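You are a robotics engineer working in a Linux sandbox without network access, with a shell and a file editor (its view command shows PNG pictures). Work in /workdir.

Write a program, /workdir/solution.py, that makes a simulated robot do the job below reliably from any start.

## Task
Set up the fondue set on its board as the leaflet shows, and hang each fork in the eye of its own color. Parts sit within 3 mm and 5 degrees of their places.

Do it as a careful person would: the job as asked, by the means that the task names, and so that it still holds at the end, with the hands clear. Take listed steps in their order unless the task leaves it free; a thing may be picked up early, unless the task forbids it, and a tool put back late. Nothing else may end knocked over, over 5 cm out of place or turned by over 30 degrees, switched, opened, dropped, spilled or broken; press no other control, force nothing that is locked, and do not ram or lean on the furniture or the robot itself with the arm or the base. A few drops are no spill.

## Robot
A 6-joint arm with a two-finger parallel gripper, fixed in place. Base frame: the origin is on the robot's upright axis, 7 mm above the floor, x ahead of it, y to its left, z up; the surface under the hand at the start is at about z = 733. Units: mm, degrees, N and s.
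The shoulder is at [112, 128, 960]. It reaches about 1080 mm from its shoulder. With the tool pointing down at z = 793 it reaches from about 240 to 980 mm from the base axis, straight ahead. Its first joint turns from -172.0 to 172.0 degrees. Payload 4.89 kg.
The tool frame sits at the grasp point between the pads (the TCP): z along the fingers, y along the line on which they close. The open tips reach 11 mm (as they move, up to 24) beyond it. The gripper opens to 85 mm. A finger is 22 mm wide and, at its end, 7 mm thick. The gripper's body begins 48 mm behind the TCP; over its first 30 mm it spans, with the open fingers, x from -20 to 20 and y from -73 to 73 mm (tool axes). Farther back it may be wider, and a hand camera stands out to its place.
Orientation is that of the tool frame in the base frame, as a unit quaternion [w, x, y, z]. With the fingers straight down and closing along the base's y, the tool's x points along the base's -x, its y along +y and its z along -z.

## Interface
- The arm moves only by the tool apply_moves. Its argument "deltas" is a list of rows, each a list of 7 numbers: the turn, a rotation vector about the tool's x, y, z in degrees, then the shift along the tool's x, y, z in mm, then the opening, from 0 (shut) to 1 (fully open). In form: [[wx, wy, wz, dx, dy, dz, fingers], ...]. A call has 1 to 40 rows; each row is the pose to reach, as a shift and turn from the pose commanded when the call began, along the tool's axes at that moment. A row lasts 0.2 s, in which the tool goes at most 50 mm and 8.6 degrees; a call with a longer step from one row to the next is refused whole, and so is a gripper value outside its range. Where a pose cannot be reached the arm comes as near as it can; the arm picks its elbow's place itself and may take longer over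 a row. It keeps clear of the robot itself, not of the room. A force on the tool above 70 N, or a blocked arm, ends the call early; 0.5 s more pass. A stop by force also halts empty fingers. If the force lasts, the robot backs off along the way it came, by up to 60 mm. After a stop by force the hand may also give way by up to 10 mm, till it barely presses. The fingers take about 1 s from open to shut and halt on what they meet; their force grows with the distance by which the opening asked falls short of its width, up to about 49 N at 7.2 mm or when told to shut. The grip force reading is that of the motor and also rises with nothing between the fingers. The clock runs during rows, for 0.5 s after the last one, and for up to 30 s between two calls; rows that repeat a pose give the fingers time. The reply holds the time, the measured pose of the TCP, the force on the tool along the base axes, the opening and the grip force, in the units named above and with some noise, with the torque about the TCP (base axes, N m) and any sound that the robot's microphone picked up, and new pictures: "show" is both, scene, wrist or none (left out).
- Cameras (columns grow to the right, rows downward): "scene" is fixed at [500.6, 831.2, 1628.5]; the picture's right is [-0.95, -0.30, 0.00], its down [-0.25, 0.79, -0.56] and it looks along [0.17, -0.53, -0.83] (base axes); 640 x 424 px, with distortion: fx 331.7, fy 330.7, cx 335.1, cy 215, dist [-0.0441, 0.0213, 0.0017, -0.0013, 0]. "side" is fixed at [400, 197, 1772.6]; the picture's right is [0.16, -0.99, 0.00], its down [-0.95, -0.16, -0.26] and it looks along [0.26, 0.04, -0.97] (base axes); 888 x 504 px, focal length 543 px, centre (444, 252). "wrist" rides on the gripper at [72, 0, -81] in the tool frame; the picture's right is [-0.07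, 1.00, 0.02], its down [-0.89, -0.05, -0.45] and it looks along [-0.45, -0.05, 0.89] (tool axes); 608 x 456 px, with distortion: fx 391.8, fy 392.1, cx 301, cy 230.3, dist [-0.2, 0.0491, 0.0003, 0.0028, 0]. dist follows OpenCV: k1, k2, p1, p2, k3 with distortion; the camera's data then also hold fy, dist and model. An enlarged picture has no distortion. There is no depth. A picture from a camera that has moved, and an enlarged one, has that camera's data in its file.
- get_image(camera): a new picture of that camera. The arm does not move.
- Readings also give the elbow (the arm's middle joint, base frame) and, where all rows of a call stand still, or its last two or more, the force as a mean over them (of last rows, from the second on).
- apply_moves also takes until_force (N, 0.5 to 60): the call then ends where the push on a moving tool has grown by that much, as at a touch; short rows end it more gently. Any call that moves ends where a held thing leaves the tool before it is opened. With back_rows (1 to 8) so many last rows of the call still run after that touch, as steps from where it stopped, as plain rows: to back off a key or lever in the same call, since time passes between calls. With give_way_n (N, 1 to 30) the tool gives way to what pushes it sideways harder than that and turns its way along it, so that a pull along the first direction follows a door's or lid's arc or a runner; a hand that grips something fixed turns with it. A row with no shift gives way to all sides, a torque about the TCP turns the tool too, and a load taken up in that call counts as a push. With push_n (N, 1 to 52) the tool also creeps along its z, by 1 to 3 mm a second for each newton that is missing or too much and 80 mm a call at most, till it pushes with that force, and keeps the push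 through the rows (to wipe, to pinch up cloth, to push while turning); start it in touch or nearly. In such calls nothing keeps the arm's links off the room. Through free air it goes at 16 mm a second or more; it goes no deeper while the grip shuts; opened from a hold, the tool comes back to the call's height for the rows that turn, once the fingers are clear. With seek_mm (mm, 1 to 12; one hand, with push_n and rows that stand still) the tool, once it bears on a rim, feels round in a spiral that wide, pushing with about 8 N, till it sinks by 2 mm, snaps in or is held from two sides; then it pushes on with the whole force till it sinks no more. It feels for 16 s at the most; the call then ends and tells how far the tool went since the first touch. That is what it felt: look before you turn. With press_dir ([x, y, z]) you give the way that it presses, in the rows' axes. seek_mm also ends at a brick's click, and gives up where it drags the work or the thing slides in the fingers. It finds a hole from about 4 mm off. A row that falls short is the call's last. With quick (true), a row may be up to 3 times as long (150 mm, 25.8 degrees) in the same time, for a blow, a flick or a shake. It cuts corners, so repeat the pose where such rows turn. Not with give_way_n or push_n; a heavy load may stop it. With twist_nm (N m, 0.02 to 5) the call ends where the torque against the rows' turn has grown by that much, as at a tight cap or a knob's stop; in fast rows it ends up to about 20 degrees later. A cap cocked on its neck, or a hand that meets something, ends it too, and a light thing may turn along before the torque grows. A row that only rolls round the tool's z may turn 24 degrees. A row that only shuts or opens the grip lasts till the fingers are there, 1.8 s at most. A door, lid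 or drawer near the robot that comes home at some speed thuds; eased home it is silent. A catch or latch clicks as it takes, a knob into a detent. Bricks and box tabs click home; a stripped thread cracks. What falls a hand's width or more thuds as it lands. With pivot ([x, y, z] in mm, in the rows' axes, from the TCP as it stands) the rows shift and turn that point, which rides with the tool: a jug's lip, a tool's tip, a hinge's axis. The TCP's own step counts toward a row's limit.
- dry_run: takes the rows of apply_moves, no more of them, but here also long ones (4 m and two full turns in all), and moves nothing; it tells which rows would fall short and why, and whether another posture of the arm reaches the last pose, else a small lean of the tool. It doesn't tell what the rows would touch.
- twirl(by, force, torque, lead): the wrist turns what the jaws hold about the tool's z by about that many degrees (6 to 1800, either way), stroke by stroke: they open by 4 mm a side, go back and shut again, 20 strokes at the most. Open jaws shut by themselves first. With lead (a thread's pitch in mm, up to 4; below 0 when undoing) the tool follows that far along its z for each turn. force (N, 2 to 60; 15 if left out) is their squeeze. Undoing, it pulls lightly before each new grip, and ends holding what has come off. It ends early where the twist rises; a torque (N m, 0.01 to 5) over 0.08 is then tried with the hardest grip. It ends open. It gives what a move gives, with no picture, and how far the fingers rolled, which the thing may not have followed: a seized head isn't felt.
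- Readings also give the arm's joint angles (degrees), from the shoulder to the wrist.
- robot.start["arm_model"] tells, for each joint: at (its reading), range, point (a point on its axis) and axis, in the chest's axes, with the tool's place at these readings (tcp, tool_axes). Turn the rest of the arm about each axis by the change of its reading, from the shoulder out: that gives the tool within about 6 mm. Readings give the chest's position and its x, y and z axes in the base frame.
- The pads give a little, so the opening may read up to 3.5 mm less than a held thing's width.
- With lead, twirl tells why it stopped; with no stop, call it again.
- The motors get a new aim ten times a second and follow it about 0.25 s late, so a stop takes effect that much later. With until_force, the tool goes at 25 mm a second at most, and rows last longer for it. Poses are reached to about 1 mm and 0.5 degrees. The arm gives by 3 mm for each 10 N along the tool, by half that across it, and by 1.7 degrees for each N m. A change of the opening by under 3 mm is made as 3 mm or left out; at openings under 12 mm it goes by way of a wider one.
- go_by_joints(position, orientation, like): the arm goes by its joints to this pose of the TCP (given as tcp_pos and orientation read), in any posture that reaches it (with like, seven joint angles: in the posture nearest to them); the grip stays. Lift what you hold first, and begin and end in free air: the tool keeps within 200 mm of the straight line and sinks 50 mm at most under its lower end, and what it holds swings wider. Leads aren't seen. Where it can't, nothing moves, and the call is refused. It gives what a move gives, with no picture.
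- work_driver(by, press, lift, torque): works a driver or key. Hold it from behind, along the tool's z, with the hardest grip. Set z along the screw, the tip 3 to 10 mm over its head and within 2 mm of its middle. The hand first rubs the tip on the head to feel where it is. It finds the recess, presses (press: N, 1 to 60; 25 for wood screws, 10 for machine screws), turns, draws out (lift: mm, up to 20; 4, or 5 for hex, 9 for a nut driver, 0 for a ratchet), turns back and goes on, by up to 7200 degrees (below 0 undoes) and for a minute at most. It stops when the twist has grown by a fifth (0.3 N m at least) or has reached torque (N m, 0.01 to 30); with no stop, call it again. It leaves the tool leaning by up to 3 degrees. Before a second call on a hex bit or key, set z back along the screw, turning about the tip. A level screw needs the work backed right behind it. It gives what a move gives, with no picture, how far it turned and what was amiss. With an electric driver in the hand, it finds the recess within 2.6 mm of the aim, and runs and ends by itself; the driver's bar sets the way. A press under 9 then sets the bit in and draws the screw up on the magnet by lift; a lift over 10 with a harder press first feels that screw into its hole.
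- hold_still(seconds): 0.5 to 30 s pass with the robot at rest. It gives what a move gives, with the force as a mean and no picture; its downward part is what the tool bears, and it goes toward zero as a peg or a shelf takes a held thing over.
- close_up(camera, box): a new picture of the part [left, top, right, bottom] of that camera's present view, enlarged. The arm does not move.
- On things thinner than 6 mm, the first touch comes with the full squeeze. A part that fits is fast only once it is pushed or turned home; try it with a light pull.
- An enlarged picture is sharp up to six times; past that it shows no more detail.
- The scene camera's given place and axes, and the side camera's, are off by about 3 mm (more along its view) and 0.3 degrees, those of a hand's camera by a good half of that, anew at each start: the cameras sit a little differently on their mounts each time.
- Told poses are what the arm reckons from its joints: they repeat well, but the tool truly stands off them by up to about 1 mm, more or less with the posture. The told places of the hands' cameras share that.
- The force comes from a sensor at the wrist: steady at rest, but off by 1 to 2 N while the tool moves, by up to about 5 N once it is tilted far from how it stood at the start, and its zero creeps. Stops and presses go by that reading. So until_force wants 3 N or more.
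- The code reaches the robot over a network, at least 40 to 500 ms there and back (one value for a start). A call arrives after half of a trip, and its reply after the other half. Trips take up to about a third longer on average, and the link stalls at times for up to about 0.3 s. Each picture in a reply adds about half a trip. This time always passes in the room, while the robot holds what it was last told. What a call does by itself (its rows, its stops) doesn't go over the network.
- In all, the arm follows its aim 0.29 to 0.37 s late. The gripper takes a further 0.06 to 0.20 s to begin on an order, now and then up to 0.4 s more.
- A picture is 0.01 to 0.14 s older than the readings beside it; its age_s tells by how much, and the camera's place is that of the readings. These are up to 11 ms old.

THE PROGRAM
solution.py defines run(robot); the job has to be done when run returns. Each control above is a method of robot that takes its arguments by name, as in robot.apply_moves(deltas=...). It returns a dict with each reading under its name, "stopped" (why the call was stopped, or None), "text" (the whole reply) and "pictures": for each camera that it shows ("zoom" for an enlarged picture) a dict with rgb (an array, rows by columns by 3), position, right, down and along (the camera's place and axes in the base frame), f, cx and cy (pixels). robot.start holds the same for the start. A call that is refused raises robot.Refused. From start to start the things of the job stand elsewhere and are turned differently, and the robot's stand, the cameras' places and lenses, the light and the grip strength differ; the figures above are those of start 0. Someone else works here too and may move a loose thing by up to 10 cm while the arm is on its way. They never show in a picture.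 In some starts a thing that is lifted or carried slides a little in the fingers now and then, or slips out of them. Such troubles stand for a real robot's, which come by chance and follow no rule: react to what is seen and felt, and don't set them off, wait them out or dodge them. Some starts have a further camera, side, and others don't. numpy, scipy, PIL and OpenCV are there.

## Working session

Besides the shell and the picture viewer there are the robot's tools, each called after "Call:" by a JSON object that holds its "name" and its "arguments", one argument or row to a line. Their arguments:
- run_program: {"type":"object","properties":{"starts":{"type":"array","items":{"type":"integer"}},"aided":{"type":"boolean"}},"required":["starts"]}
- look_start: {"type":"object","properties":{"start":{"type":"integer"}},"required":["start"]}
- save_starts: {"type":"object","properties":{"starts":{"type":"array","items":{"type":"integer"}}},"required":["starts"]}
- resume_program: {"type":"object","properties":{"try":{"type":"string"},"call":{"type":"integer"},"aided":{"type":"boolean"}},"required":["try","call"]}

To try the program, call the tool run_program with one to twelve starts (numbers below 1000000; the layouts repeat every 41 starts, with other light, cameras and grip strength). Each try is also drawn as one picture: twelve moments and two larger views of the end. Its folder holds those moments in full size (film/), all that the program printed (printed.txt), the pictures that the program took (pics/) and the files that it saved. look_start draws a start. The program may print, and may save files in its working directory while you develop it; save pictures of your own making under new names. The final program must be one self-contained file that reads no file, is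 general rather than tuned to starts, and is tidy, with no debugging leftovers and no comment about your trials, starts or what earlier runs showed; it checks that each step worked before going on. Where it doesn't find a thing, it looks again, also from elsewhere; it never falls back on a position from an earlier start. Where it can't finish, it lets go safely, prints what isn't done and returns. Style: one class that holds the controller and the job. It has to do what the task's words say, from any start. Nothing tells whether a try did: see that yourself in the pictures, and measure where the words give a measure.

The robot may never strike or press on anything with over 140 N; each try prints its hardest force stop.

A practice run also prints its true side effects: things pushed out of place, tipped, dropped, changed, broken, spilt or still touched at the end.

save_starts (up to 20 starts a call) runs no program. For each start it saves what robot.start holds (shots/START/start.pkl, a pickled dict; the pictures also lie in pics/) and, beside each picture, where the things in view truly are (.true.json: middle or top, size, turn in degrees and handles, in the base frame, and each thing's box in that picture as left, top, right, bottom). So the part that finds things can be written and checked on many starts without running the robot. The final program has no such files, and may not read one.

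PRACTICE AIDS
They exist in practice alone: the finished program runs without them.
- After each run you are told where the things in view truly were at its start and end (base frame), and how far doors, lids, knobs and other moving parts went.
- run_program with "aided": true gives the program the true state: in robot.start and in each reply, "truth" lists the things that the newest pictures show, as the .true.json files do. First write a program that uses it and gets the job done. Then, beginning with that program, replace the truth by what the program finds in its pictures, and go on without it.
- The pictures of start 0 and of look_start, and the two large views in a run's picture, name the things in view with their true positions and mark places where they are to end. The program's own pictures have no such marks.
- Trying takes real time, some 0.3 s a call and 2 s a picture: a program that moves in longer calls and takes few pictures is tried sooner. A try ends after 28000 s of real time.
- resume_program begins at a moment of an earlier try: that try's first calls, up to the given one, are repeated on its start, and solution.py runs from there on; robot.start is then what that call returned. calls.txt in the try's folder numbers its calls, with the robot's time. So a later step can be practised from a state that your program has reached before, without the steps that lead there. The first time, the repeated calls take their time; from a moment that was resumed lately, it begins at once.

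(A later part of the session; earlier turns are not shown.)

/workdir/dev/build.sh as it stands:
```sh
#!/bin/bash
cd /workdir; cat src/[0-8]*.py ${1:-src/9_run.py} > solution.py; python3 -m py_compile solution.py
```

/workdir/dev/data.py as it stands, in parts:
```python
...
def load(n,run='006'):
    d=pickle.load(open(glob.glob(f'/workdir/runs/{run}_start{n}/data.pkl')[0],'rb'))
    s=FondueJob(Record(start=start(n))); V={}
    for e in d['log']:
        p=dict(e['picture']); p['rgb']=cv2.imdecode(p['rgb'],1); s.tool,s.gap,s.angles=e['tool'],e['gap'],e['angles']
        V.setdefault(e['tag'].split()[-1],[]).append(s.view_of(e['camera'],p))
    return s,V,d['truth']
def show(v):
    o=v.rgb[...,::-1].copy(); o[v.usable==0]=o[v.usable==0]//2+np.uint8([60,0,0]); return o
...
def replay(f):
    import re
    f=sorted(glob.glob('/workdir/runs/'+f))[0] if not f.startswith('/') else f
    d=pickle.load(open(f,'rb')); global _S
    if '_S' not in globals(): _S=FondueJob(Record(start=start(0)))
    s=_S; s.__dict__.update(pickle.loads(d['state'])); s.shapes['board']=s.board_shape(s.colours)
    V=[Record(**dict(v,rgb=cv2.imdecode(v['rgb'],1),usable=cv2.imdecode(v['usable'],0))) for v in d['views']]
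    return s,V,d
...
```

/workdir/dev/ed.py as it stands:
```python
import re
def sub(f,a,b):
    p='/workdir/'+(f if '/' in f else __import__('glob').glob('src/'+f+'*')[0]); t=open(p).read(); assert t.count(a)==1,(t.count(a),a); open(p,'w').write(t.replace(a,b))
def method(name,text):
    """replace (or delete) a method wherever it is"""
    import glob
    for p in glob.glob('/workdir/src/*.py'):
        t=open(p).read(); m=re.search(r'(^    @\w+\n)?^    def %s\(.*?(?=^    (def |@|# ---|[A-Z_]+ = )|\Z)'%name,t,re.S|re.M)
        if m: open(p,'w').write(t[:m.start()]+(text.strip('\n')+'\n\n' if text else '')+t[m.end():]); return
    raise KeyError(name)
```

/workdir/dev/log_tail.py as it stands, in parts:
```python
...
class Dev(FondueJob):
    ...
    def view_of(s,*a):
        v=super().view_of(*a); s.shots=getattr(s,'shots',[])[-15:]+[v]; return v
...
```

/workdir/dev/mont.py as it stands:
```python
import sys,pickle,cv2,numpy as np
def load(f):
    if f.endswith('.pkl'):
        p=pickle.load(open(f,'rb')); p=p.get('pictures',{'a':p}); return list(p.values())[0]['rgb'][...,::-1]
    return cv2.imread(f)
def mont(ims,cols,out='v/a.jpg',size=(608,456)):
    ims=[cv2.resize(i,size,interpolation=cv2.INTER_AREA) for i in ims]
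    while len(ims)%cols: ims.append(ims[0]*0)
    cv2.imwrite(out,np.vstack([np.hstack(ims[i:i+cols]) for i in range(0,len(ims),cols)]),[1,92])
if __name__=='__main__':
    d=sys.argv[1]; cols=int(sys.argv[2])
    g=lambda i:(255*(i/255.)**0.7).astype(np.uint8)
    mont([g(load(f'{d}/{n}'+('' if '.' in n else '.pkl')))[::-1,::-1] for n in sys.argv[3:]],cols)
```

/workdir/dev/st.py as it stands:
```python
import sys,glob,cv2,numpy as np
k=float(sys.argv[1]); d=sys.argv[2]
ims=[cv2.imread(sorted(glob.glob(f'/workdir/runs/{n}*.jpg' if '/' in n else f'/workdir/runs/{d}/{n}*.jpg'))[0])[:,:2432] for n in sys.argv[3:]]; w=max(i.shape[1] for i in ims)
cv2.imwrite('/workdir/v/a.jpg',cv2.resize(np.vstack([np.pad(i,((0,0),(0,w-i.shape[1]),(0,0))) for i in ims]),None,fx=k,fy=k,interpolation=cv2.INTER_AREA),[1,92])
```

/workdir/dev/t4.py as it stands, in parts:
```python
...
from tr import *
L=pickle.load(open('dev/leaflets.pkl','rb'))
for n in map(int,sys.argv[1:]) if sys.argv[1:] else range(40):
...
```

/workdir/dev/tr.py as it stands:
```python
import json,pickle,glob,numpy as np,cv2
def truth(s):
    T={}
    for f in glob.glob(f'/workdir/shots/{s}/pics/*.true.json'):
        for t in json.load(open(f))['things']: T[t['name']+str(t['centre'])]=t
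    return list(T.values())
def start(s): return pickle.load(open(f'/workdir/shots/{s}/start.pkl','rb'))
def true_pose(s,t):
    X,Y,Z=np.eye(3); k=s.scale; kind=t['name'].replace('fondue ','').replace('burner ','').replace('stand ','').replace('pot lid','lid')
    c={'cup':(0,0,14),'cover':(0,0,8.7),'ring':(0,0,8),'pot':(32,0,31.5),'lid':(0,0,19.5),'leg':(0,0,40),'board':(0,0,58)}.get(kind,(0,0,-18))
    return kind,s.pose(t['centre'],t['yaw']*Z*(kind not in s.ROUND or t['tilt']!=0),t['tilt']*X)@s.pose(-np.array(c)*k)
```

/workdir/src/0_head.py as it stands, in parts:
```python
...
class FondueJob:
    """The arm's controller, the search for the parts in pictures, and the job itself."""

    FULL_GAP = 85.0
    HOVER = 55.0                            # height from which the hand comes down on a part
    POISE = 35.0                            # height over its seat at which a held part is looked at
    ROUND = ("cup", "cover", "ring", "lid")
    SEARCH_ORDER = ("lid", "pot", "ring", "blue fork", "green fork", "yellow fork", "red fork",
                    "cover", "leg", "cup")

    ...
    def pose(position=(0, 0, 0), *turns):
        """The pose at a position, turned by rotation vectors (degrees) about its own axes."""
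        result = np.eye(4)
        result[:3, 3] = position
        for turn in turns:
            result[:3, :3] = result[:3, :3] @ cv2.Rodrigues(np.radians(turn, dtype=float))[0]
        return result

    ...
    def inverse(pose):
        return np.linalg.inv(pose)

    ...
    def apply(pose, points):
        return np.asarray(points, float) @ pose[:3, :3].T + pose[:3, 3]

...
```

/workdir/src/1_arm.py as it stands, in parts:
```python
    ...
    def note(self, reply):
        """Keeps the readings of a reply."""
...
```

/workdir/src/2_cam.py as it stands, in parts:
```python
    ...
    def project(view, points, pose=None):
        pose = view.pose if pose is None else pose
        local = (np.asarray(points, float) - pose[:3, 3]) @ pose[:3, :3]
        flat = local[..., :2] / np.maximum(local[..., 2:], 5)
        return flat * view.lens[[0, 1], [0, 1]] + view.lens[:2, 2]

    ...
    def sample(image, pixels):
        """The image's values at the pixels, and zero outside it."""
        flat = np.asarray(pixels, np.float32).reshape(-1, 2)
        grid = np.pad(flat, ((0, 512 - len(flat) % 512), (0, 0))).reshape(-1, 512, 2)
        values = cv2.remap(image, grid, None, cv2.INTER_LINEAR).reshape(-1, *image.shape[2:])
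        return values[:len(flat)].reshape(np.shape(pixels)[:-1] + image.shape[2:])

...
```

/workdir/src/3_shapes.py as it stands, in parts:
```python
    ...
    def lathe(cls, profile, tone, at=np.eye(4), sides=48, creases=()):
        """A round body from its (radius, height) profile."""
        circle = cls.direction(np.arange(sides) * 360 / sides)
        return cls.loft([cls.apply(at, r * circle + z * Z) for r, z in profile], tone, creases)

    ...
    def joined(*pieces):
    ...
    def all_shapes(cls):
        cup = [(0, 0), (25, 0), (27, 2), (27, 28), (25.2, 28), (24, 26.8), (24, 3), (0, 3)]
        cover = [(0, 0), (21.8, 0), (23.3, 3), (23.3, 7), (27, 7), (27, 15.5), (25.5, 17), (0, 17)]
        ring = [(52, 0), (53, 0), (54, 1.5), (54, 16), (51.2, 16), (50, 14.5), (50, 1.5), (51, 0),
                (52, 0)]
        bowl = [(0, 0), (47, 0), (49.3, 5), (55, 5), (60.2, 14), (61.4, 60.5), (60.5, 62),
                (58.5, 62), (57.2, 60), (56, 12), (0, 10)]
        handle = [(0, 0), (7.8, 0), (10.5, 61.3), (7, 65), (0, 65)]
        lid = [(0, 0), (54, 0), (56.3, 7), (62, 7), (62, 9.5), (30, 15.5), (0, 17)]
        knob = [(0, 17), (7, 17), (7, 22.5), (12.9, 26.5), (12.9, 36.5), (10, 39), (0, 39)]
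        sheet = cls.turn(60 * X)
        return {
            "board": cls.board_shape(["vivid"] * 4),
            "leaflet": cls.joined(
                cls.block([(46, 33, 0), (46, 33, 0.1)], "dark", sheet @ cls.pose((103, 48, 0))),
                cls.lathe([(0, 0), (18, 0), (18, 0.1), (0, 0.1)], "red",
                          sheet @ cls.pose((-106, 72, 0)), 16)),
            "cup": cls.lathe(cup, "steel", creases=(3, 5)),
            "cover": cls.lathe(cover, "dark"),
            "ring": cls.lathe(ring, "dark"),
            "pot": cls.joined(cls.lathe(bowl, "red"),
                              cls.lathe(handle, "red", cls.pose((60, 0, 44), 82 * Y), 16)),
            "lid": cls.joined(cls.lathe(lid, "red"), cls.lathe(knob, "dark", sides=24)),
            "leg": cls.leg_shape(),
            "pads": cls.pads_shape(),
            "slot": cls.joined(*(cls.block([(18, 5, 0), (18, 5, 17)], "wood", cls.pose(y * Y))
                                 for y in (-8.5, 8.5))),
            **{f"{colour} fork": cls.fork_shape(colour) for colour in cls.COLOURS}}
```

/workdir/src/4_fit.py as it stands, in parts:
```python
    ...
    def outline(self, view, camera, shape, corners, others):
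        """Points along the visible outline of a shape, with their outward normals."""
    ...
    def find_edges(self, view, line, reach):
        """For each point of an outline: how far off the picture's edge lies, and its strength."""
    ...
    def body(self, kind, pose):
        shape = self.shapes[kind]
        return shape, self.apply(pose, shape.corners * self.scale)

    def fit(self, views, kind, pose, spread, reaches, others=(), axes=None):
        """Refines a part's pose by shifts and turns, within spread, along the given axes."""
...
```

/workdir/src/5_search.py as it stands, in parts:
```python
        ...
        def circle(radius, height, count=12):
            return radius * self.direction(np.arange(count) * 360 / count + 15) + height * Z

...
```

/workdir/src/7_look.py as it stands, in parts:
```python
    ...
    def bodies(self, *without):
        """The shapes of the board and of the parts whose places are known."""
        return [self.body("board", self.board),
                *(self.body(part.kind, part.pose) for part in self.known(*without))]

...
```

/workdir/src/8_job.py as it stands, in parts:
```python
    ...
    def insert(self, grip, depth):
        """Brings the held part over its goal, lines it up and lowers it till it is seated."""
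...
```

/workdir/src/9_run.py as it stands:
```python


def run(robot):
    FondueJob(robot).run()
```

```bash
cd /workdir; cp solution.py dev/sol_015.py; grep -n -A200 "FIND lid" runs/015_start24/log.txt | tail -n +8 | cut -d- -f2- | cut -c1-190 | grep -v "stop stopped in row.*force on the"
```

```text
#282 t543 c41 FIND blue fork err[ 0.5 -0.4  1.5] tilt 90.7/90 yaw 179/179
#282 t543 c41   plan blue fork None
#282 t543 c53   plan blue fork cost 32/55 tilt 14 gap 20
#292 t576 c53   take [74.1 78.2 87.8] err[ 0.4 -0.8  1.6] tilt 90.7/90 yaw 179/179 gap 12.1/12.0 [ 0.1 -0.6  1.4]
#301 t600 c54 FIND blue fork err[ 1.1 -0.   1.1] tilt 90.0/90 yaw -97/-97
#301 t600 c56   plan blue fork cost 17/76 tilt 35 gap 26
#308 t617 c56   take [69.3 73.1 81.9] err[0.8 0.1 1.1] tilt 90.0/90 yaw -97/-97 gap 12.1/12.0 [-0.8  1.3  0. ]
#313 t624 c57   held slid 0.7 [88] prior err[ 0.6 -0.8 -0.7] tilt 0.1/0 yaw -133/-133 post err[ 0.2 -0.9 -0.5] tilt 0.3/0 yaw -133/-133
#315 t636 c57   lower short 0.9 xy [ 0.2 -0.2] F [ 0.7 -0.6  3.4]
#321 t648 c57   examine True [69, 73] off [-0.2  0.2  0.1] err[-0.1 -0.1 -0.3] tilt 0.0/0 yaw -132/-133
#321 t648 c57   plan blue fork cost 0/3 tilt 0 gap 26
#328 t663 c57   take [95.2] err[ 0.5 -0.7 -0.2] tilt 0.0/0 yaw -133/-133 gap 12.1/12.0 [ 0.2 -0.4  1.4]
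#330 t671 c57   lower short 0.2 xy [ 0.4 -0.1] F [-0.3 -0.1  0.8]
#336 t682 c57   examine True [80, 81] off [-0.2 -0.4  0.1] err[ 0.4 -0.1 -0.3] tilt 0.1/0 yaw -88/-88
#340 t690 c58 FIND green fork err[-0.  -0.5  1.7] tilt 90.1/90 yaw 160/160
#340 t690 c58   plan green fork None
#340 t690 c68   plan green fork cost 37/105 tilt 25 gap 26
#348 t720 c68   take [90.4 92.8 94.7] err[-0.2 -1.2  1.7] tilt 90.1/90 yaw 160/160 gap 12.1/12.0 [-0.3  0.1  1.1]
#357 t744 c69 FIND green fork err[ 0.5 -0.   0.4] tilt 90.0/90 yaw -97/-97
#357 t744 c72   plan green fork cost 27/49 tilt 45 gap 26
#367 t766 c73   take [67.7 69.8 91.2] err[-0.2  0.2  0.4] tilt 90.0/90 yaw -97/-96 gap 12.1/12.0 [-1.6  0.6 -0.1]
#372 t774 c73   held slid 1.5 [88] prior err[-0.4 -0.9 -0.2] tilt 0.4/1 yaw -88/-87 post err[ 0.3 -0.6 -0.3] tilt 0.7/1 yaw -87/-87
#377 t788 c73   lower short 4.0 xy [-0.5  0.1] F [ 1.3 -1.   1.2]
#383 t800 c73   examine True [94, 95] off [-0.7  0.   0.6] err[0.4 0.1 0.2] tilt 0.1/0 yaw -89/-90
#387 t808 c74 FIND yellow fork err[-0.2 -0.2  1. ] tilt 90.5/90 yaw 155/155
#387 t808 c74   plan yellow fork None
#387 t808 c82   plan yellow fork cost 22/33 tilt 9 gap 26
#394 t835 c82   take [95.5 93.5 89.2] err[-0.2 -0.2  1. ] tilt 90.5/90 yaw 155/155 gap 12.1/12.0 [ 0.4 -0.1  0.3]
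#403 t860 c84 FIND yellow fork err[ 1.2 -0.1  1.2] tilt 89.8/90 yaw -97/-97
#403 t860 c87   plan yellow fork cost 27/58 tilt 45 gap 26
#413 t881 c87   take [87.6 71.5 86.6] err[0.8 0.1 1.1] tilt 89.8/90 yaw -97/-96 gap 12.1/12.0 [-1.4  1.5 -0.2]
    #415 stop stopped in row 12: the held thing left the tool; the commanded pose is now the measured one [-1.4, 1.2, -0.4] gap 0.0 tcp [798.1, -75.7, 1043.7]
#415 t886 c87 SETBACK stopped in row 12: the held thing left the tool; the commanded pose is now the measured one
#421 t898 c88 FIND yellow fork err[-0.8  0.  11.3] tilt 96.4/90 yaw -91/-91
#421 t898 c89   plan yellow fork cost 1/14 tilt 36 gap 26
#432 t923 c89   take [24.8 88.5 70.7] err[-0.9 -0.2 11.3] tilt 96.4/90 yaw -91/-91 gap 12.1/12.0 [-0.9  0.5 -0.7]
#437 t933 c90   held slid 1.0 [30, 15, 13, 10, 23, 17] prior err[-13.4  -0.8  -0.3] tilt 0.2/9 yaw 92/92 post err[-13.4  -1.3  -0.3] tilt 0.6/9 yaw 92/92
#442 t940 c90   lower short 84.7 xy [ 0.3 -0. ] F [-1.5  1.3  0.9]
#444 t959 c90   lower short 82.6 xy [-0.5  0.2] F [-2.5  1.6  0.5]
#448 t962 c91   held slid 1.6 [37, 34, 33, 18, 10, 26] prior err[-14.8  -2.2  -1.3] tilt 0.7/10 yaw 92/93 post err[-14.9  -1.6  -1.2] tilt 1.1/10 yaw 92/93
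#453 t969 c91   lower short 83.4 xy [-0.3  0.4] F [-0.5  1.2  0.8]
#455 t988 c91   lower short 80.8 xy [0.3 0.1] F [-1.7 -0.1  0.7]
#455 t988 c91 SETBACK it did not go into its place
#465 t1017 c91 FIND yellow fork err[ 0.8 -0.3  1.7] tilt 90.2/90 yaw -91/-91
#465 t1017 c94   plan yellow fork cost 5/25 tilt 35 gap 26
#472 t1040 c94   take [92.4 92.4 86. ] err[ 0.6 -0.4  1.7] tilt 90.2/90 yaw -91/-91 gap 12.1/12.0 [-0.5  0.9 -0.1]
#477 t1050 c95   held slid 1.9 [83, 75, 76, 51, 61, 71] prior err[-1.6  0.2 -0.5] tilt 0.4/0 yaw 92/92 post err[-0.1 -0.  -0.5] tilt 0.5/0 yaw 92/92
#483 t1065 c95   lower short -0.5 xy [0.2 0.3] F [-1.3  0.9  0.4]
#489 t1078 c95   examine True [86, 93] off [-0.1  0.2  0.4] err[ 0.2 -0.7  0. ] tilt 0.1/0 yaw 93/93
#493 t1086 c96 FIND red fork err[ 0.3 -0.5  2.5] tilt 90.5/90 yaw 167/168
#493 t1086 c96   plan red fork None
#493 t1086 c103   plan red fork cost 19/30 tilt 4 gap 26
    #503 stop stopped in row 2: the held thing left the tool; the commanded pose is now the measured one [-0.2, 0.3, 0.5] gap 0.0 tcp [790.6, 544.9, 778.2]
#504 t1116 c104   take [94.9 92.2 91.2] err[24.5 -2.3  2.4] tilt 90.5/90 yaw 167/-87 gap 26.0/12.0 [-0.1  0.3  0.2]
#504 t1116 c104 SETBACK the fingers did not close on it
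#509 t1128 c104 FIND red fork err[ 0.8 -0.4  0.7] tilt 89.1/90 yaw -177/-87
#509 t1128 c105   plan red fork cost 32/118 tilt 9 gap 26
#516 t1143 c105   take [75.1 72.  73.2] err[ 0.7 -0.2  0.7] tilt 89.1/90 yaw -177/-112 gap 12.1/12.0 [ 0.6  0.  -0.8]
#522 t1155 c106   held slid 0.9 [75, 65, 62, 46, 28, 57] prior err[-0.3  0.1 -0.6] tilt 0.3/1 yaw 122/32 post err[ 0.2 -0.4 -0.8] tilt 0.6/1 yaw 122/32
#524 t1167 c106   lower short -0.6 xy [0.2 0.1] F [-1.3  1.5  2.1]
#530 t1180 c106   examine True [73, 72] off [-0.3  0.3  0.6] err[ 1.1 -0.8  0.2] tilt 0.3/0 yaw 122/32
#530 t1180 c106   plan red fork cost 0/3 tilt 0 gap 26
#537 t1194 c106   take [87.3] err[ 1.2 -0.6  0.3] tilt 0.3/0 yaw 122/32 gap 12.1/12.0 [ 0.3 -0.1  0.3]
#539 t1201 c106   lower short 0.7 xy [0.4 0.3] F [0.8 0.3 0.5]
#545 t1212 c106   examine True [82, 81] off [-0.4  0.2  0.6] err[ 0.9 -0.8  0.2] tilt 0.2/0 yaw 93/2
#546 t1216 c106 end
```

View /workdir/runs/015_start24/film.png

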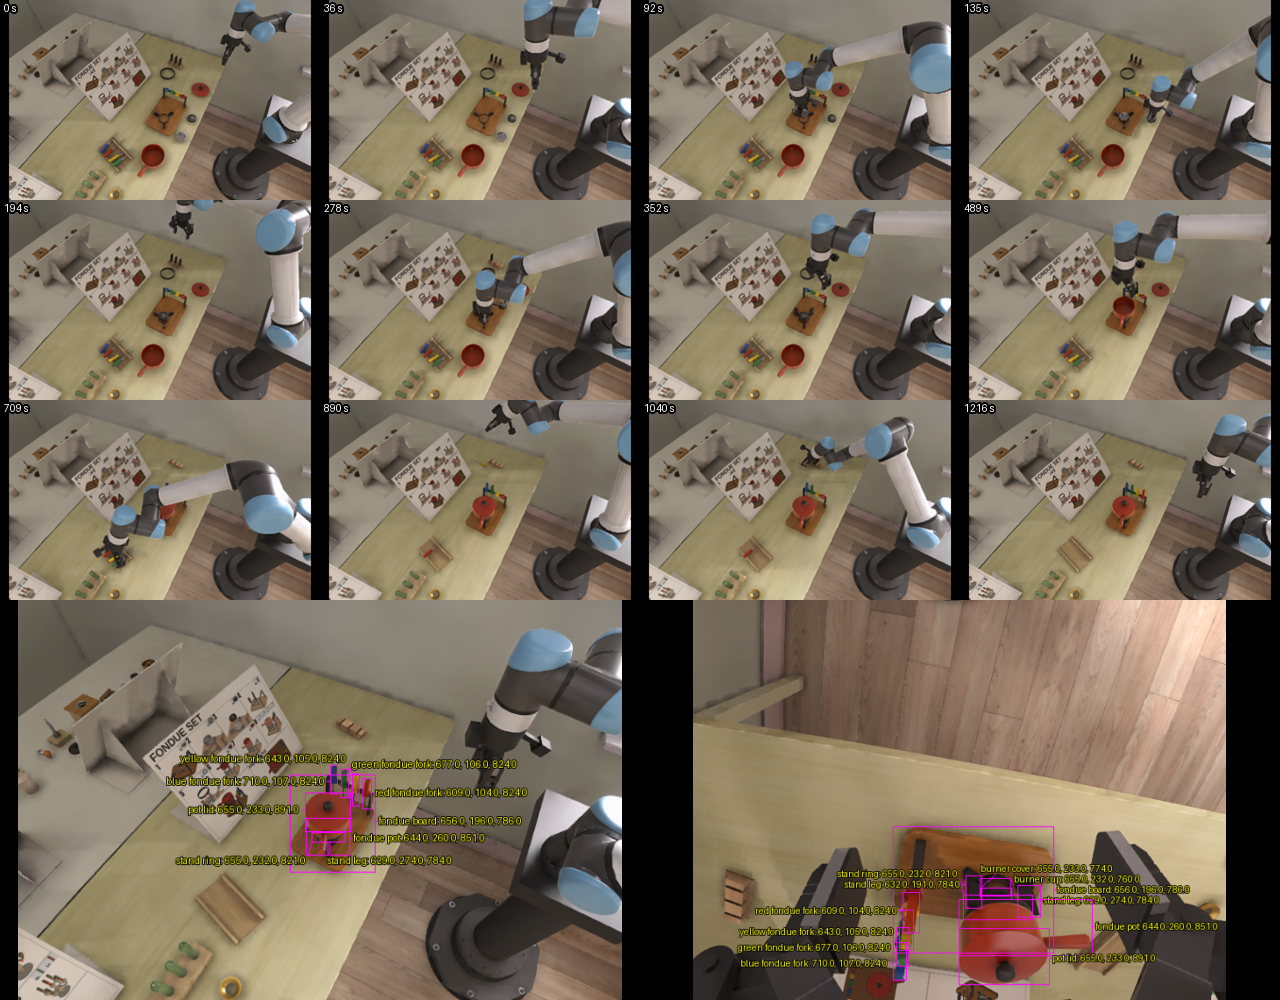

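```bash
cd /workdir; dev/build.sh dev/off_tail.py; cat > dev/t8.py <<'E'
from data import *
from tr import truth
L=pickle.load(open('dev/leaflets.pkl','rb')); print(type(L), list(L.items())[0] if isinstance(L,dict) else L[0])
s=FondueJob(Record(start=start(0))); ims=[]
for n in range(40):
    st=start(n); T=truth(n); s.note(st)
    P=L[n]; P=P[0] if isinstance(P,(tuple,list)) else getattr(P,'pose',P)
    v=s.view_of('scene',st['pictures']['scene'])
    Q=np.array([s.apply(s.inverse(P),t['centre']) for t in T if 'leaflet' not in t['name']]); q=Q[Q[:,0].argmax()]
    xs=np.arange(-60,340,2.5); ys=np.arange(100,-100,-2.5)
    G=np.stack(np.meshgrid(q[0]+xs,q[1]+ys,0),-1)[:,:,0]
    o=s.sample(v.rgb,s.project(v,s.apply(P,G)))[...,::-1].copy(); o=(255*(o/255)**.7).astype(np.uint8)
    for x in (0,100,200): o[:10,int((x+60)/2.5)]=(0,0,255)
    cv2.putText(o,'%d %.0f'%(n,q[0]),(90,72),0,.4,(255,0,0)); ims.append(o)
cv2.imwrite('v/a.jpg',np.vstack([np.hstack(ims[i:i+8]) for i in range(0,40,8)]))
print(s.arm)
E
python dev/t8.py
```

```text
<class 'dict'> (0, array([918.11, 423.58, -96.28,  59.65, 384.96,   0.72]))Traceback (most recent call last):
    m, n = a.shape[-2:]
    ^^^^
ValueError: not enough values to unpack (expected 2, got 1)

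During handling of the above exception, another exception occurred:

Traceback (most recent call last):
  File "/workdir/dev/t8.py", line 9, in <module>
    Q=np.array([s.apply(s.inverse(P),t['centre']) for t in T if 'leaflet' not in t['name']]); q=Q[Q[:,0].argmax()]
                        ~~~~~~~~~^^^
  File "/workdir/solution.py", line 72, in inverse
    return np.linalg.inv(pose)
           ~~~~~~~~~~~~~^^^^^^
numpy.linalg.LinAlgError: 1-dimensional array given. Array must be at least two-dimensional
```

View /workdir/v/a.jpg

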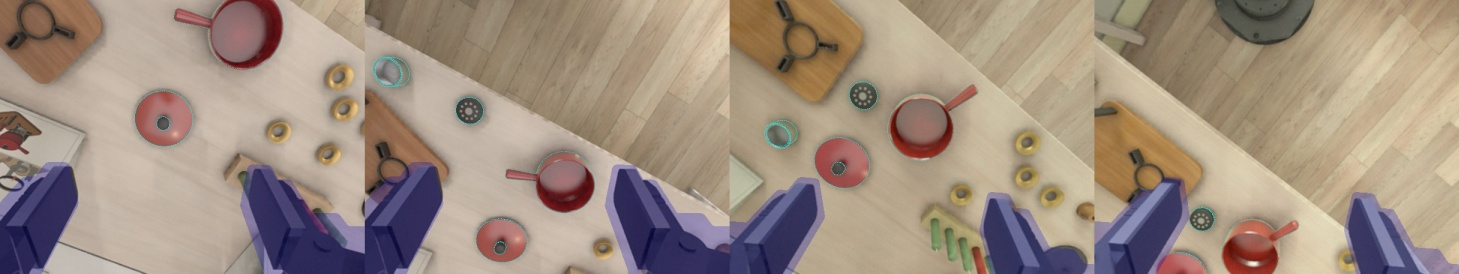

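```bash
cd /workdir; python - <<'E'
t=open('dev/t8.py').read()
t=t.replace("P=L[n]; P=P[0] if isinstance(P,(tuple,list)) else getattr(P,'pose',P)","z=[t for t in T if 'board' in t['name']][0]['foot_top_z'][0]; P=s.pose((*L[n][:2],z),L[n][2]*Z)")
open('dev/t8.py','w').write(t)
E
python dev/t8.py 2>&1 | tail -n 12 && echo ok
```

```text
<class 'dict'> (0, array([918.11, 423.58, -96.28,  59.65, 384.96,   0.72]))
namespace(base=array([ 60.1,   0.1, 960.1]), upper=np.float64(424.96856195810636), fore=np.float64(391.97939870133393), offset=np.float64(99.95371452447996), hand=np.float64(242.03533), aside=np.float64(134.0533664154189), limits=array([[-170.,  170.],
       [ -95.,  112.],
       [   2.,  164.],
       [ -66.,  273.],
       [-170.,  170.],
       [-175.,  175.]]))
ok
```

View /workdir/v/a.jpg

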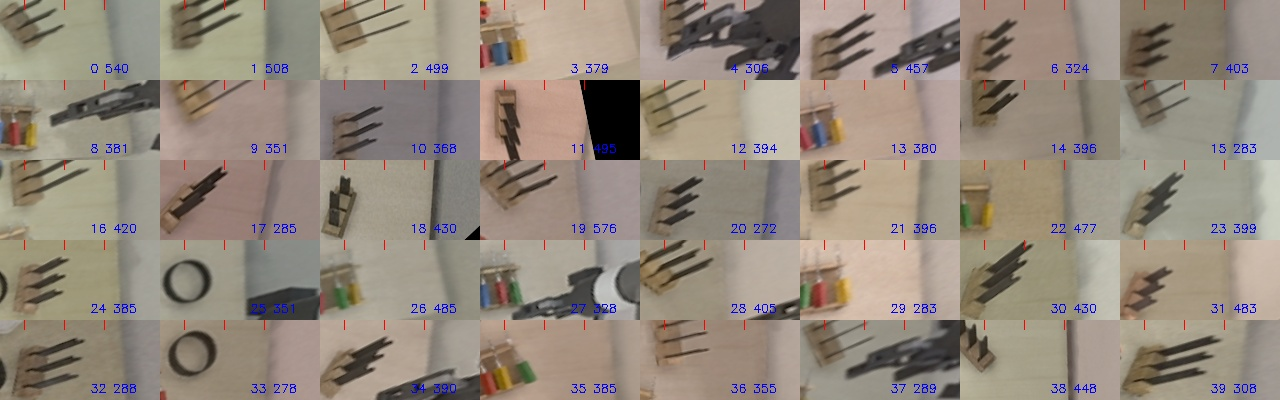

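```bash
cd /workdir; python dev/st.py 0.62 015_start24 421_find 437_held 509_find
```

```text
(no output)
```

View /workdir/v/a.jpg

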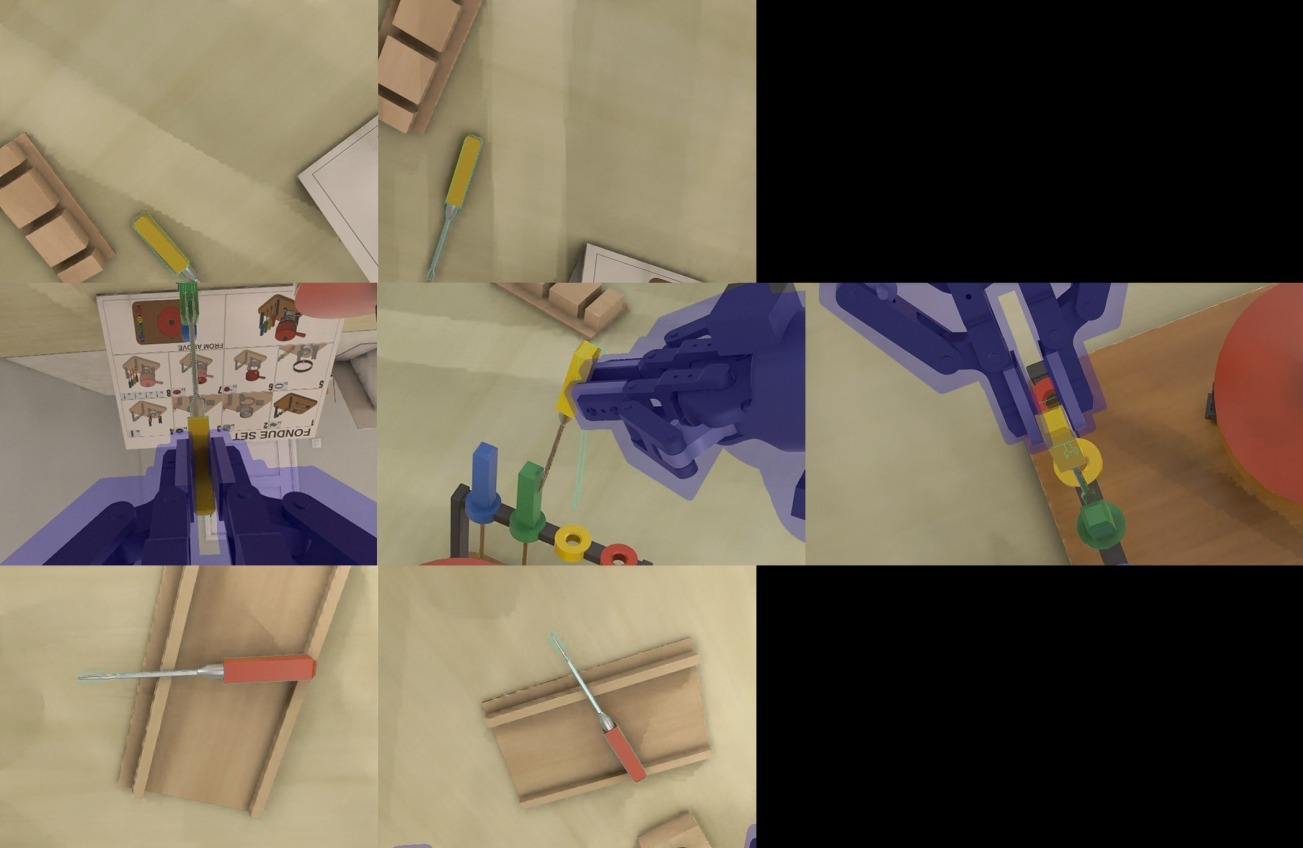

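```bash
cd /workdir; cat > dev/stat.py <<'E'
import sys,glob,re,collections,numpy as np
H=collections.defaultdict(lambda:collections.defaultdict(list))
for f in sorted(sum((glob.glob(f'/workdir/runs/{p}*/log.txt') for p in sys.argv[1:]),[])):
    k=None
    for l in open(f):
        if m:=re.search(r'plan (?:\w+ )?(fork|cup|cover|leg|ring|pot|lid)',l): k=m[1]
        if m:=re.search(r'held slid ([\d.]+) \[(\d+)',l): H[k]['slid'].append(float(m[1])); H[k]['held'].append(int(m[2]))
        if m:=re.search(r'lower short (\S+)',l): H[k]['short'].append(float(m[1]))
        if m:=re.search(r'examine \w+ \[(\d+)',l): H[k]['exam'].append(int(m[1]))
        if m:=re.search(r'take \[.*?([\d.]+) *\] err',l): H[k]['take'].append(float(m[1]))
for k,v in H.items(): print(k,' | '.join(f"{n} {' '.join('%g'%x for x in np.percentile(a,[0,10,50,90,100]).round(1 if n in('slid','short') else 0))}" for n,a in v.items()),'n',len(v['short']))
E
python dev/stat.py 014 015; grep -B3 -A4 "left the tool" runs/015_start24/log.txt | cut -c1-170 | head -n 20; grep -n "^ *50[1-4]\b" runs/015_start24/calls.txt | cut -c1-200
```

```text
cup take 93 93 94 96 96 | slid 0.2 0.3 0.5 0.6 0.6 | held 92 93 96 97 97 | short -0.1 -0 0 0.3 0.4 | exam 81 81 90 93 93 n 6
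cover take 97 97 98 99 99 | slid 0.4 0.4 0.6 0.8 0.8 | held 90 90 94 98 99 | short 0 0 0.2 0.5 0.6 | exam 52 54 60 74 79 n 6
leg take 82 84 88 95 95 | slid 0.1 0.4 0.8 1.8 2.5 | held 67 80 96 99 100 | short -0.3 0.1 0.4 1.1 1.4 | exam 77 85 90 98 99 n 18
ring take 78 83 88 91 92 | slid 0.4 0.6 0.9 2.4 4.1 | held 59 79 92 98 98 | short -0.7 -0.7 -0.6 -0.2 -0.1 | exam 89 90 91 94 96 n 6
pot take 32 35 45 50 50 | slid 0.4 0.4 1.2 2.4 3.5 | held 59 68 74 80 81 | short -0.1 -0 0.4 1.2 1.7 | exam 65 66 74 83 83 n 6
lid take 92 92 94 96 97 | slid 0.5 0.6 0.7 0.8 0.8 | held 86 88 98 98 98 | short -0.1 -0.1 0 0.2 0.3 | exam 97 97 98 99 99 n 5
fork take 32 75 87 95 95 | slid 0.2 0.6 1.2 2.1 3.1 | held 30 50 74 88 88 | short -0.6 -0.3 0.6 82.2 84.7 | exam 69 76 84 94 95 n 23
#61 t120 c25 FIND cover err[0.7 0.3 0.9] tilt 0.0/0 yaw 0/34
#61 t120 c26   plan cover cost 0/0 tilt 0 gap 64
#68 t135 c26   take [97.7 97.1 96.6] err[0.7 0.3 1. ] tilt 0.0/0 yaw 0/34 gap 49.3/50.0 [0.2 0.8 0.2]
    #69 stop stopped in row 4: the held thing left the tool; the commanded pose is now the measured one [-0.2, 0.4, 0.4] gap 38.1 tcp [519.9, 147.3, 802.1]
#69 t136 c26 SETBACK stopped in row 4: the held thing left the tool; the commanded pose is now the measured one
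#75 t148 c26 FIND cover err[ 0.9 -0.   0.9] tilt 0.0/0 yaw 0/34
#75 t148 c26   plan cover cost 0/0 tilt 0 gap 64
#82 t163 c27   take [97.1 97.7 98. ] err[0.8 0.  1. ] tilt 0.0/0 yaw 0/34 gap 49.3/50.0 [0.3 0.5 0.7]
#87 t170 c27   held slid 0.8 [96] prior err[0.7 0.5 0.9] tilt 0.3/0 yaw 15/49 post err[0.3 0.1 1.4] tilt 0.5/0 yaw 15/49
--
#183 t361 c33 FIND ring err[ 0.7 -0.3  0.2] tilt 0.0/0 yaw 0/-159
#183 t361 c34   plan ring cost 0/3 tilt 0 gap 19
#190 t378 c34   take [78.8 81.5 87.6] err[ 0.7  0.7 -0. ] tilt 0.0/0 yaw 0/-160 gap 4.8/4.6 [-0.4  0.4  0.5]
    #191 stop stopped in row 4: the held thing left the tool; the commanded pose is now the measured one [0.3, 0.0, 0.1] gap 0.0 tcp [789.3, -129.8, 801.5]
#191 t380 c34 SETBACK stopped in row 4: the held thing left the tool; the commanded pose is now the measured one
#197 t390 c35 FIND ring err[ 0.9 -0.4  0.2] tilt 0.0/0 yaw 0/-162
#197 t390 c36   plan ring cost 0/4 tilt 0 gap 19
#207 t411 c36   take [79.4 79.5 87.3] err[ 0.8  0.5 -0. ] tilt 0.0/0 yaw 0/-163 gap 4.8/4.6 [-0.3 -0.2  0.8]
#212 t418 c37   held slid 1.1 [92] prior err[-0.3  0.8  0.8] tilt 0.2/1 yaw 45/-118 post err[-0.1 -0.1  0.5] tilt 0.3/1 yaw 45/-118
--
501:501 1110.3 s apply_moves
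502:502 1112.7 s apply_moves
503:503 1114.1 s apply_moves
504:504 1116.3 s apply_moves
```

```bash
cd /workdir; python - <<'E'
import cv2,glob,numpy as np
f=sorted(glob.glob('runs/015_start*/*take_pot.jpg'))
a=np.hstack([cv2.imread(x) for x in f]); b=cv2.imread(glob.glob('runs/015_start1/*exam_pot.jpg')[0]); c=cv2.imread(glob.glob('runs/015_start1/*exam_cover.jpg')[0])[:,:608]
b=np.hstack([b,c])[:,:a.shape[1]]; a=a[:,:b.shape[1]]
cv2.imwrite('v/a.jpg',cv2.resize(np.vstack([a,b]),None,fx=.8,fy=.8,interpolation=cv2.INTER_AREA))
E
```

```text
(no output)
```

View /workdir/v/a.jpg

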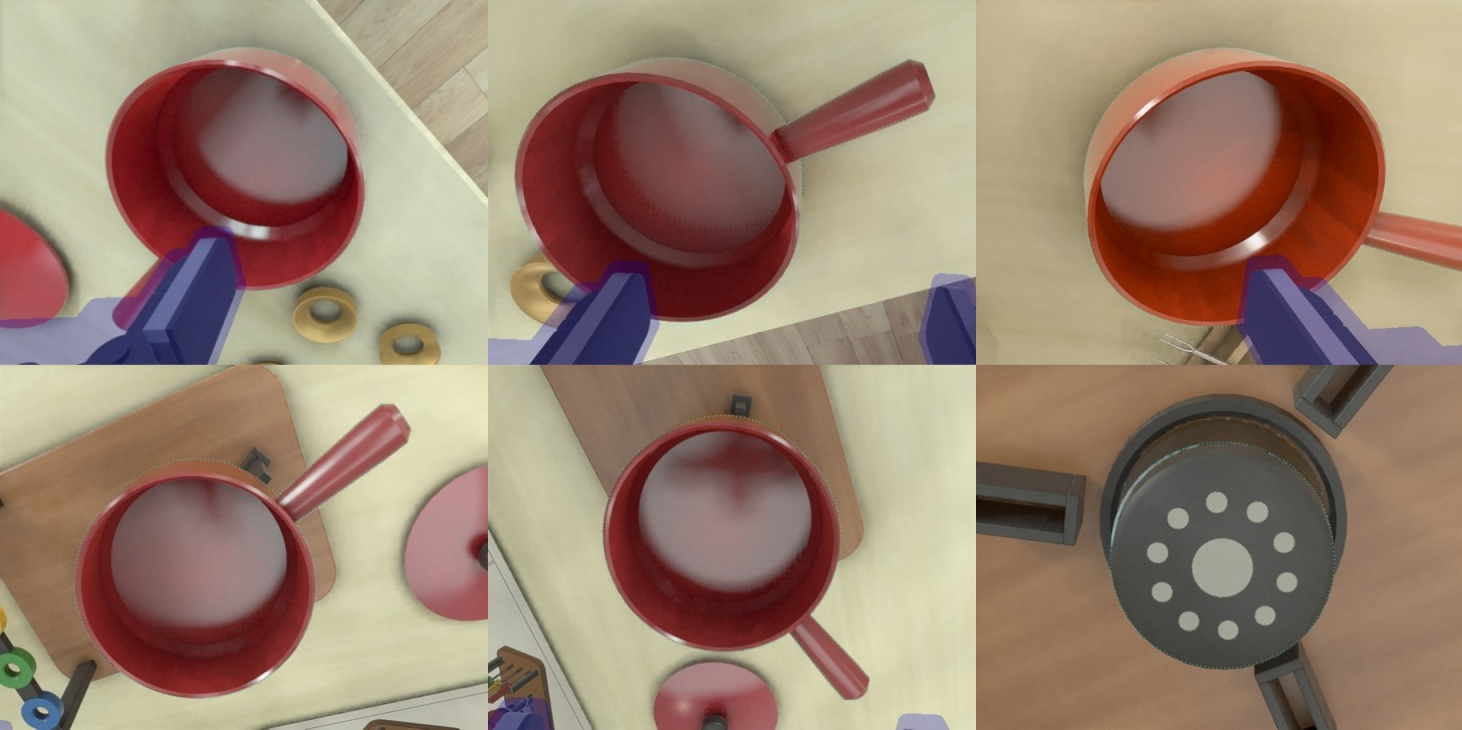

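```bash
cd /workdir; python - <<'E'
import sys; sys.path.insert(0,'dev')
from ed import *
sub('3','cls.joined(cls.lathe(bowl, "red"),','cls.joined(cls.lathe(bowl, "red", creases=(5,)),')
E
dev/build.sh dev/off_tail.py; cat > dev/t8.py <<'E'
from data import *
from tr import *
for f in sorted(glob.glob('/workdir/runs/01[45]*/*take_pot.pkl')):
    s,V,d=replay(f); r=s.fit(V,'pot',s.held.pose,(1,1,.3,0,0,1),(2,1),s.bodies(s.held)); print('%.2f'%r.support,r.values,end='; ')
print()
for n in range(40):
    F=[true_pose(s,t)[1] for t in truth(n) if t['name'].endswith('fork')]
    D=[]
    for z in (11,25,46):
        D.append(min((np.linalg.norm(s.apply(a,z*Z)-s.apply(b,np.outer(np.arange(0,58),Z)),axis=1).min() for a in F for b in F if a is not b),default=0))
    print(n,np.round(D),end='; ')
E
python dev/t8.py; cat dev/t4.py
```

```text
0.38 [ 0.08 -0.02 -0.01  0.    0.   -0.01]; 0.53 [ 0.    0.23 -0.    0.    0.    0.01]; 0.53 [-0.08 -0.24  0.    0.    0.    0.09]; 0.38 [ 0.05 -0.08 -0.01  0.    0.   -0.17]; 0.52 [0.05 0.22 0.   0.   0.   0.03]; 0.52 [ 0.59  0.37 -0.02  0.    0.    0.38]; 
0 [30. 28. 24.]; 1 [35. 33. 29.]; 2 [30. 28. 26.]; 3 [43. 39. 35.]; 4 [33. 34. 36.]; 5 [42. 42. 42.]; 6 [39. 39. 40.]; 7 [36. 33. 30.]; 8 [41. 41. 39.]; 9 [32. 31. 29.]; 10 [38. 35. 31.]; 11 [42. 42. 42.]; 12 [30. 29. 29.]; 13 [41. 38. 35.]; 14 [41. 41. 41.]; 15 [36. 34. 30.]; 16 [37. 36. 32.]; 17 [26. 27. 29.]; 18 [35. 34. 29.]; 19 [43. 43. 44.]; 20 [33. 29. 23.]; 21 [40. 39. 37.]; 22 [38. 40. 43.]; 23 [39. 41. 42.]; 24 [26. 27. 29.]; 25 [39. 40. 40.]; 26 [34. 32. 29.]; 27 [33. 34. 35.]; 28 [29. 29. 29.]; 29 [38. 36. 31.]; 30 [36. 37. 36.]; 31 [42. 42. 42.]; 32 [29. 30. 31.]; 33 [32. 28. 23.]; 34 [29. 29. 27.]; 35 [38. 38. 37.]; 36 [29. 29. 29.]; 37 [32. 30. 28.]; 38 [44. 44. 44.]; 39 [32.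 32. 32.]; from data import *
from tr import *
L=pickle.load(open('dev/leaflets.pkl','rb'))
for n in map(int,sys.argv[1:]) if sys.argv[1:] else range(40):
    s=FondueJob(Record(start=start(n))); T=truth(n); b=[t for t in T if 'board' in t['name']][0]; s.scale=b['size'][0]/250
    s.board=true_pose(s,b)[1]; s.table=s.board[2,3]; t0=time.time()
    s.scenery=s.apply(s.pose((*L[n][:2],s.table),L[n][2]*Z),s.surfaces['leaflet']*L[n][4]/400)
    for t in T:
        kind,P=true_pose(s,t)
        if kind in s.ROUND+('pot',): P[2,3]=s.table
        for p in s.parts:
            if p.kind==kind and p.pose is None: p.pose=P; break
    out=[]
    def do(seats):
        o=[];tot=0
        for seat in seats:
            c=[p for p in s.parts if p.kind==seat.kind and not p.placed and p.pose is not None]
            if not c: o.append('?'); continue
            p=c[0]; G=s.goals(p,seat); g=s.plan(p,G,seat.depth+20)
            o.append(seat.kind[:2]+('NONE' if g is None else '%d'%g.total+('/%d'%s.angle(g.pick[:3,2],-Z) if s.angle(g.pick[:3,2],-Z)>1 else ''))); tot+=g.total if g else 300
            p.pose=G[0][1]; p.placed=True
        return tot,o
    S=s.seats(); out=do(S[:8])[1]; keep=[(p.pose,p.placed) for p in s.parts]; a=do(S[8:])
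    for p,k in zip(s.parts,keep): p.pose,p.placed=k
    c=do(S[:7:-1]); print(n,' '.join(out+min(a,c)[1]),'%ds'%(time.time()-t0),flush=True)
```

Call:
{"name": "save_starts", "arguments": {
  "starts": [41,65,82,106]
}}

```text
shots/41: start.pkl, pics/000_scene.true.json, pics/000_wrist.true.json, pics/000_side.true.json
shots/65: start.pkl, pics/000_scene.true.json, pics/000_wrist.true.json, pics/000_side.true.json
shots/82: start.pkl, pics/000_scene.true.json, pics/000_wrist.true.json, pics/000_side.true.json
shots/106: start.pkl, pics/000_scene.true.json, pics/000_wrist.true.json, pics/000_side.true.json
```

```bash
cd /workdir; cat > dev/t8.py <<'E'
from data import *
from tr import *
for n in (0,41,82,24,65,106):
    print(n,[(t['name'].split()[-1 if 'fork' not in t['name'] else 0][:3],*map(int,t['centre'][:2]),int(t['yaw'])) for t in truth(n) if t['name'].split()[-1] in('fork','pot','board','rack')])
s,V,d=replay('015_start0/*take_pot.pkl'); v=V[0]
L=s.outline(v,v.pose,*s.body('pot',s.held.pose),s.bodies(s.held)); f,st=s.find_edges(v,L,4); o=show(v)
for p,a,b in zip(L.pixels,f,st): cv2.circle(o,p.round().astype(int).tolist(),2,(255,0,0) if b<.02 else (0,255,0) if abs(a)<1.5 else (0,255,255) if a>0 else (255,255,255),-1)
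cv2.imwrite('v/a.jpg',o)
E
python dev/t8.py
```

```text
0 [('boa', 712, 311, 66), ('pot', 566, 660, -172), ('gre', 621, 83, -103), ('red', 632, 143, -95), ('blu', 600, -7, -103), ('yel', 607, 50, -113), ('rac', 780, -88, 34)]
41 [('boa', 712, 311, 66), ('pot', 566, 660, -172), ('gre', 621, 83, -103), ('red', 632, 143, -95), ('blu', 600, -7, -103), ('yel', 607, 50, -113)]
82 [('boa', 712, 311, 66), ('pot', 566, 660, -172), ('gre', 621, 83, -103), ('red', 632, 143, -95), ('blu', 600, -7, -103), ('yel', 607, 50, -113), ('rac', 780, -88, 34)]
24 [('boa', 656, 196, -88), ('pot', 587, 482, -91), ('gre', 708, 523, 160), ('red', 782, 508, 168), ('blu', 824, 499, 179), ('yel', 732, 518, 155), ('rac', 810, -198, -9)]
65 [('boa', 656, 196, -88), ('pot', 588, 481, -91), ('gre', 708, 522, 160), ('red', 783, 508, 168), ('blu', 825, 498, 179), ('yel', 732, 518, 155)]
106 [('boa', 656, 196, -88), ('pot', 587, 482, -91), ('gre', 708, 523, 160), ('red', 782, 508, 168), ('blu', 824, 499, 179), ('yel', 732, 518, 155), ('rac', 810, -198, -9)]
```

View /workdir/v/a.jpg

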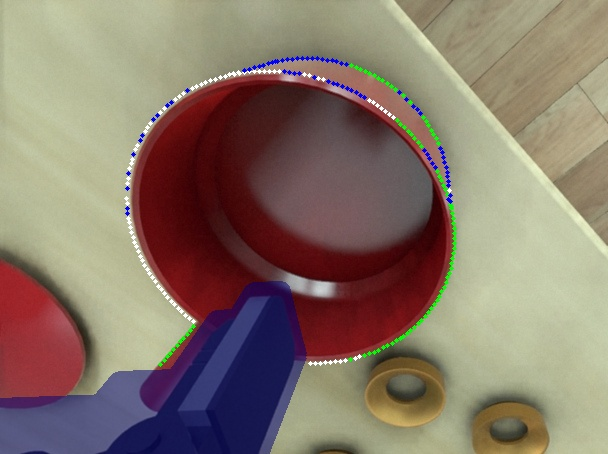

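```bash
cd /workdir; cat > dev/t8.py <<'E'
from data import *
D=[replay(f)[1:] +(f,) for f in sorted(glob.glob('/workdir/runs/01[45]*/*take_pot.pkl'))]
for r,r2 in((61.4,60.2),(61,60),(60.7,60),(60.4,60),(60.1,60)):
    o=[]
    for V,d,f in D:
        s,_,_=replay(f)
        bowl = [(0, 0), (47, 0), (49.3, 5), (55, 5), (r2, 14), (r, 60.5), (r-.9, 62),(58.5, 62), (57.2, 60), (56, 12), (0, 10)]
        handle = [(0, 0), (7.8, 0), (10.5, 61.3), (7, 65), (0, 65)]
        s.shapes['pot']=s.joined(s.lathe(bowl, "red",creases=(5,)),s.lathe(handle, "red", s.pose((60, 0, 44), 82 * Y), 16))
        o.append(s.fit(V,'pot',s.held.pose,(1,1,.3,0,0,1),(2,1),s.bodies(s.held)).support)
    print(r,np.array(o))
E
python dev/t8.py
```

```text
61.4 [0.38 0.53 0.53 0.38 0.52 0.52]
61 [0.57 0.62 0.61 0.57 0.59 0.67]
60.7 [0.76 0.76 0.81 0.75 0.71 0.73]
60.4 [0.74 0.77 0.93 0.74 0.77 0.71]
60.1 [0.57 0.71 0.87 0.56 0.69 0.57]
```

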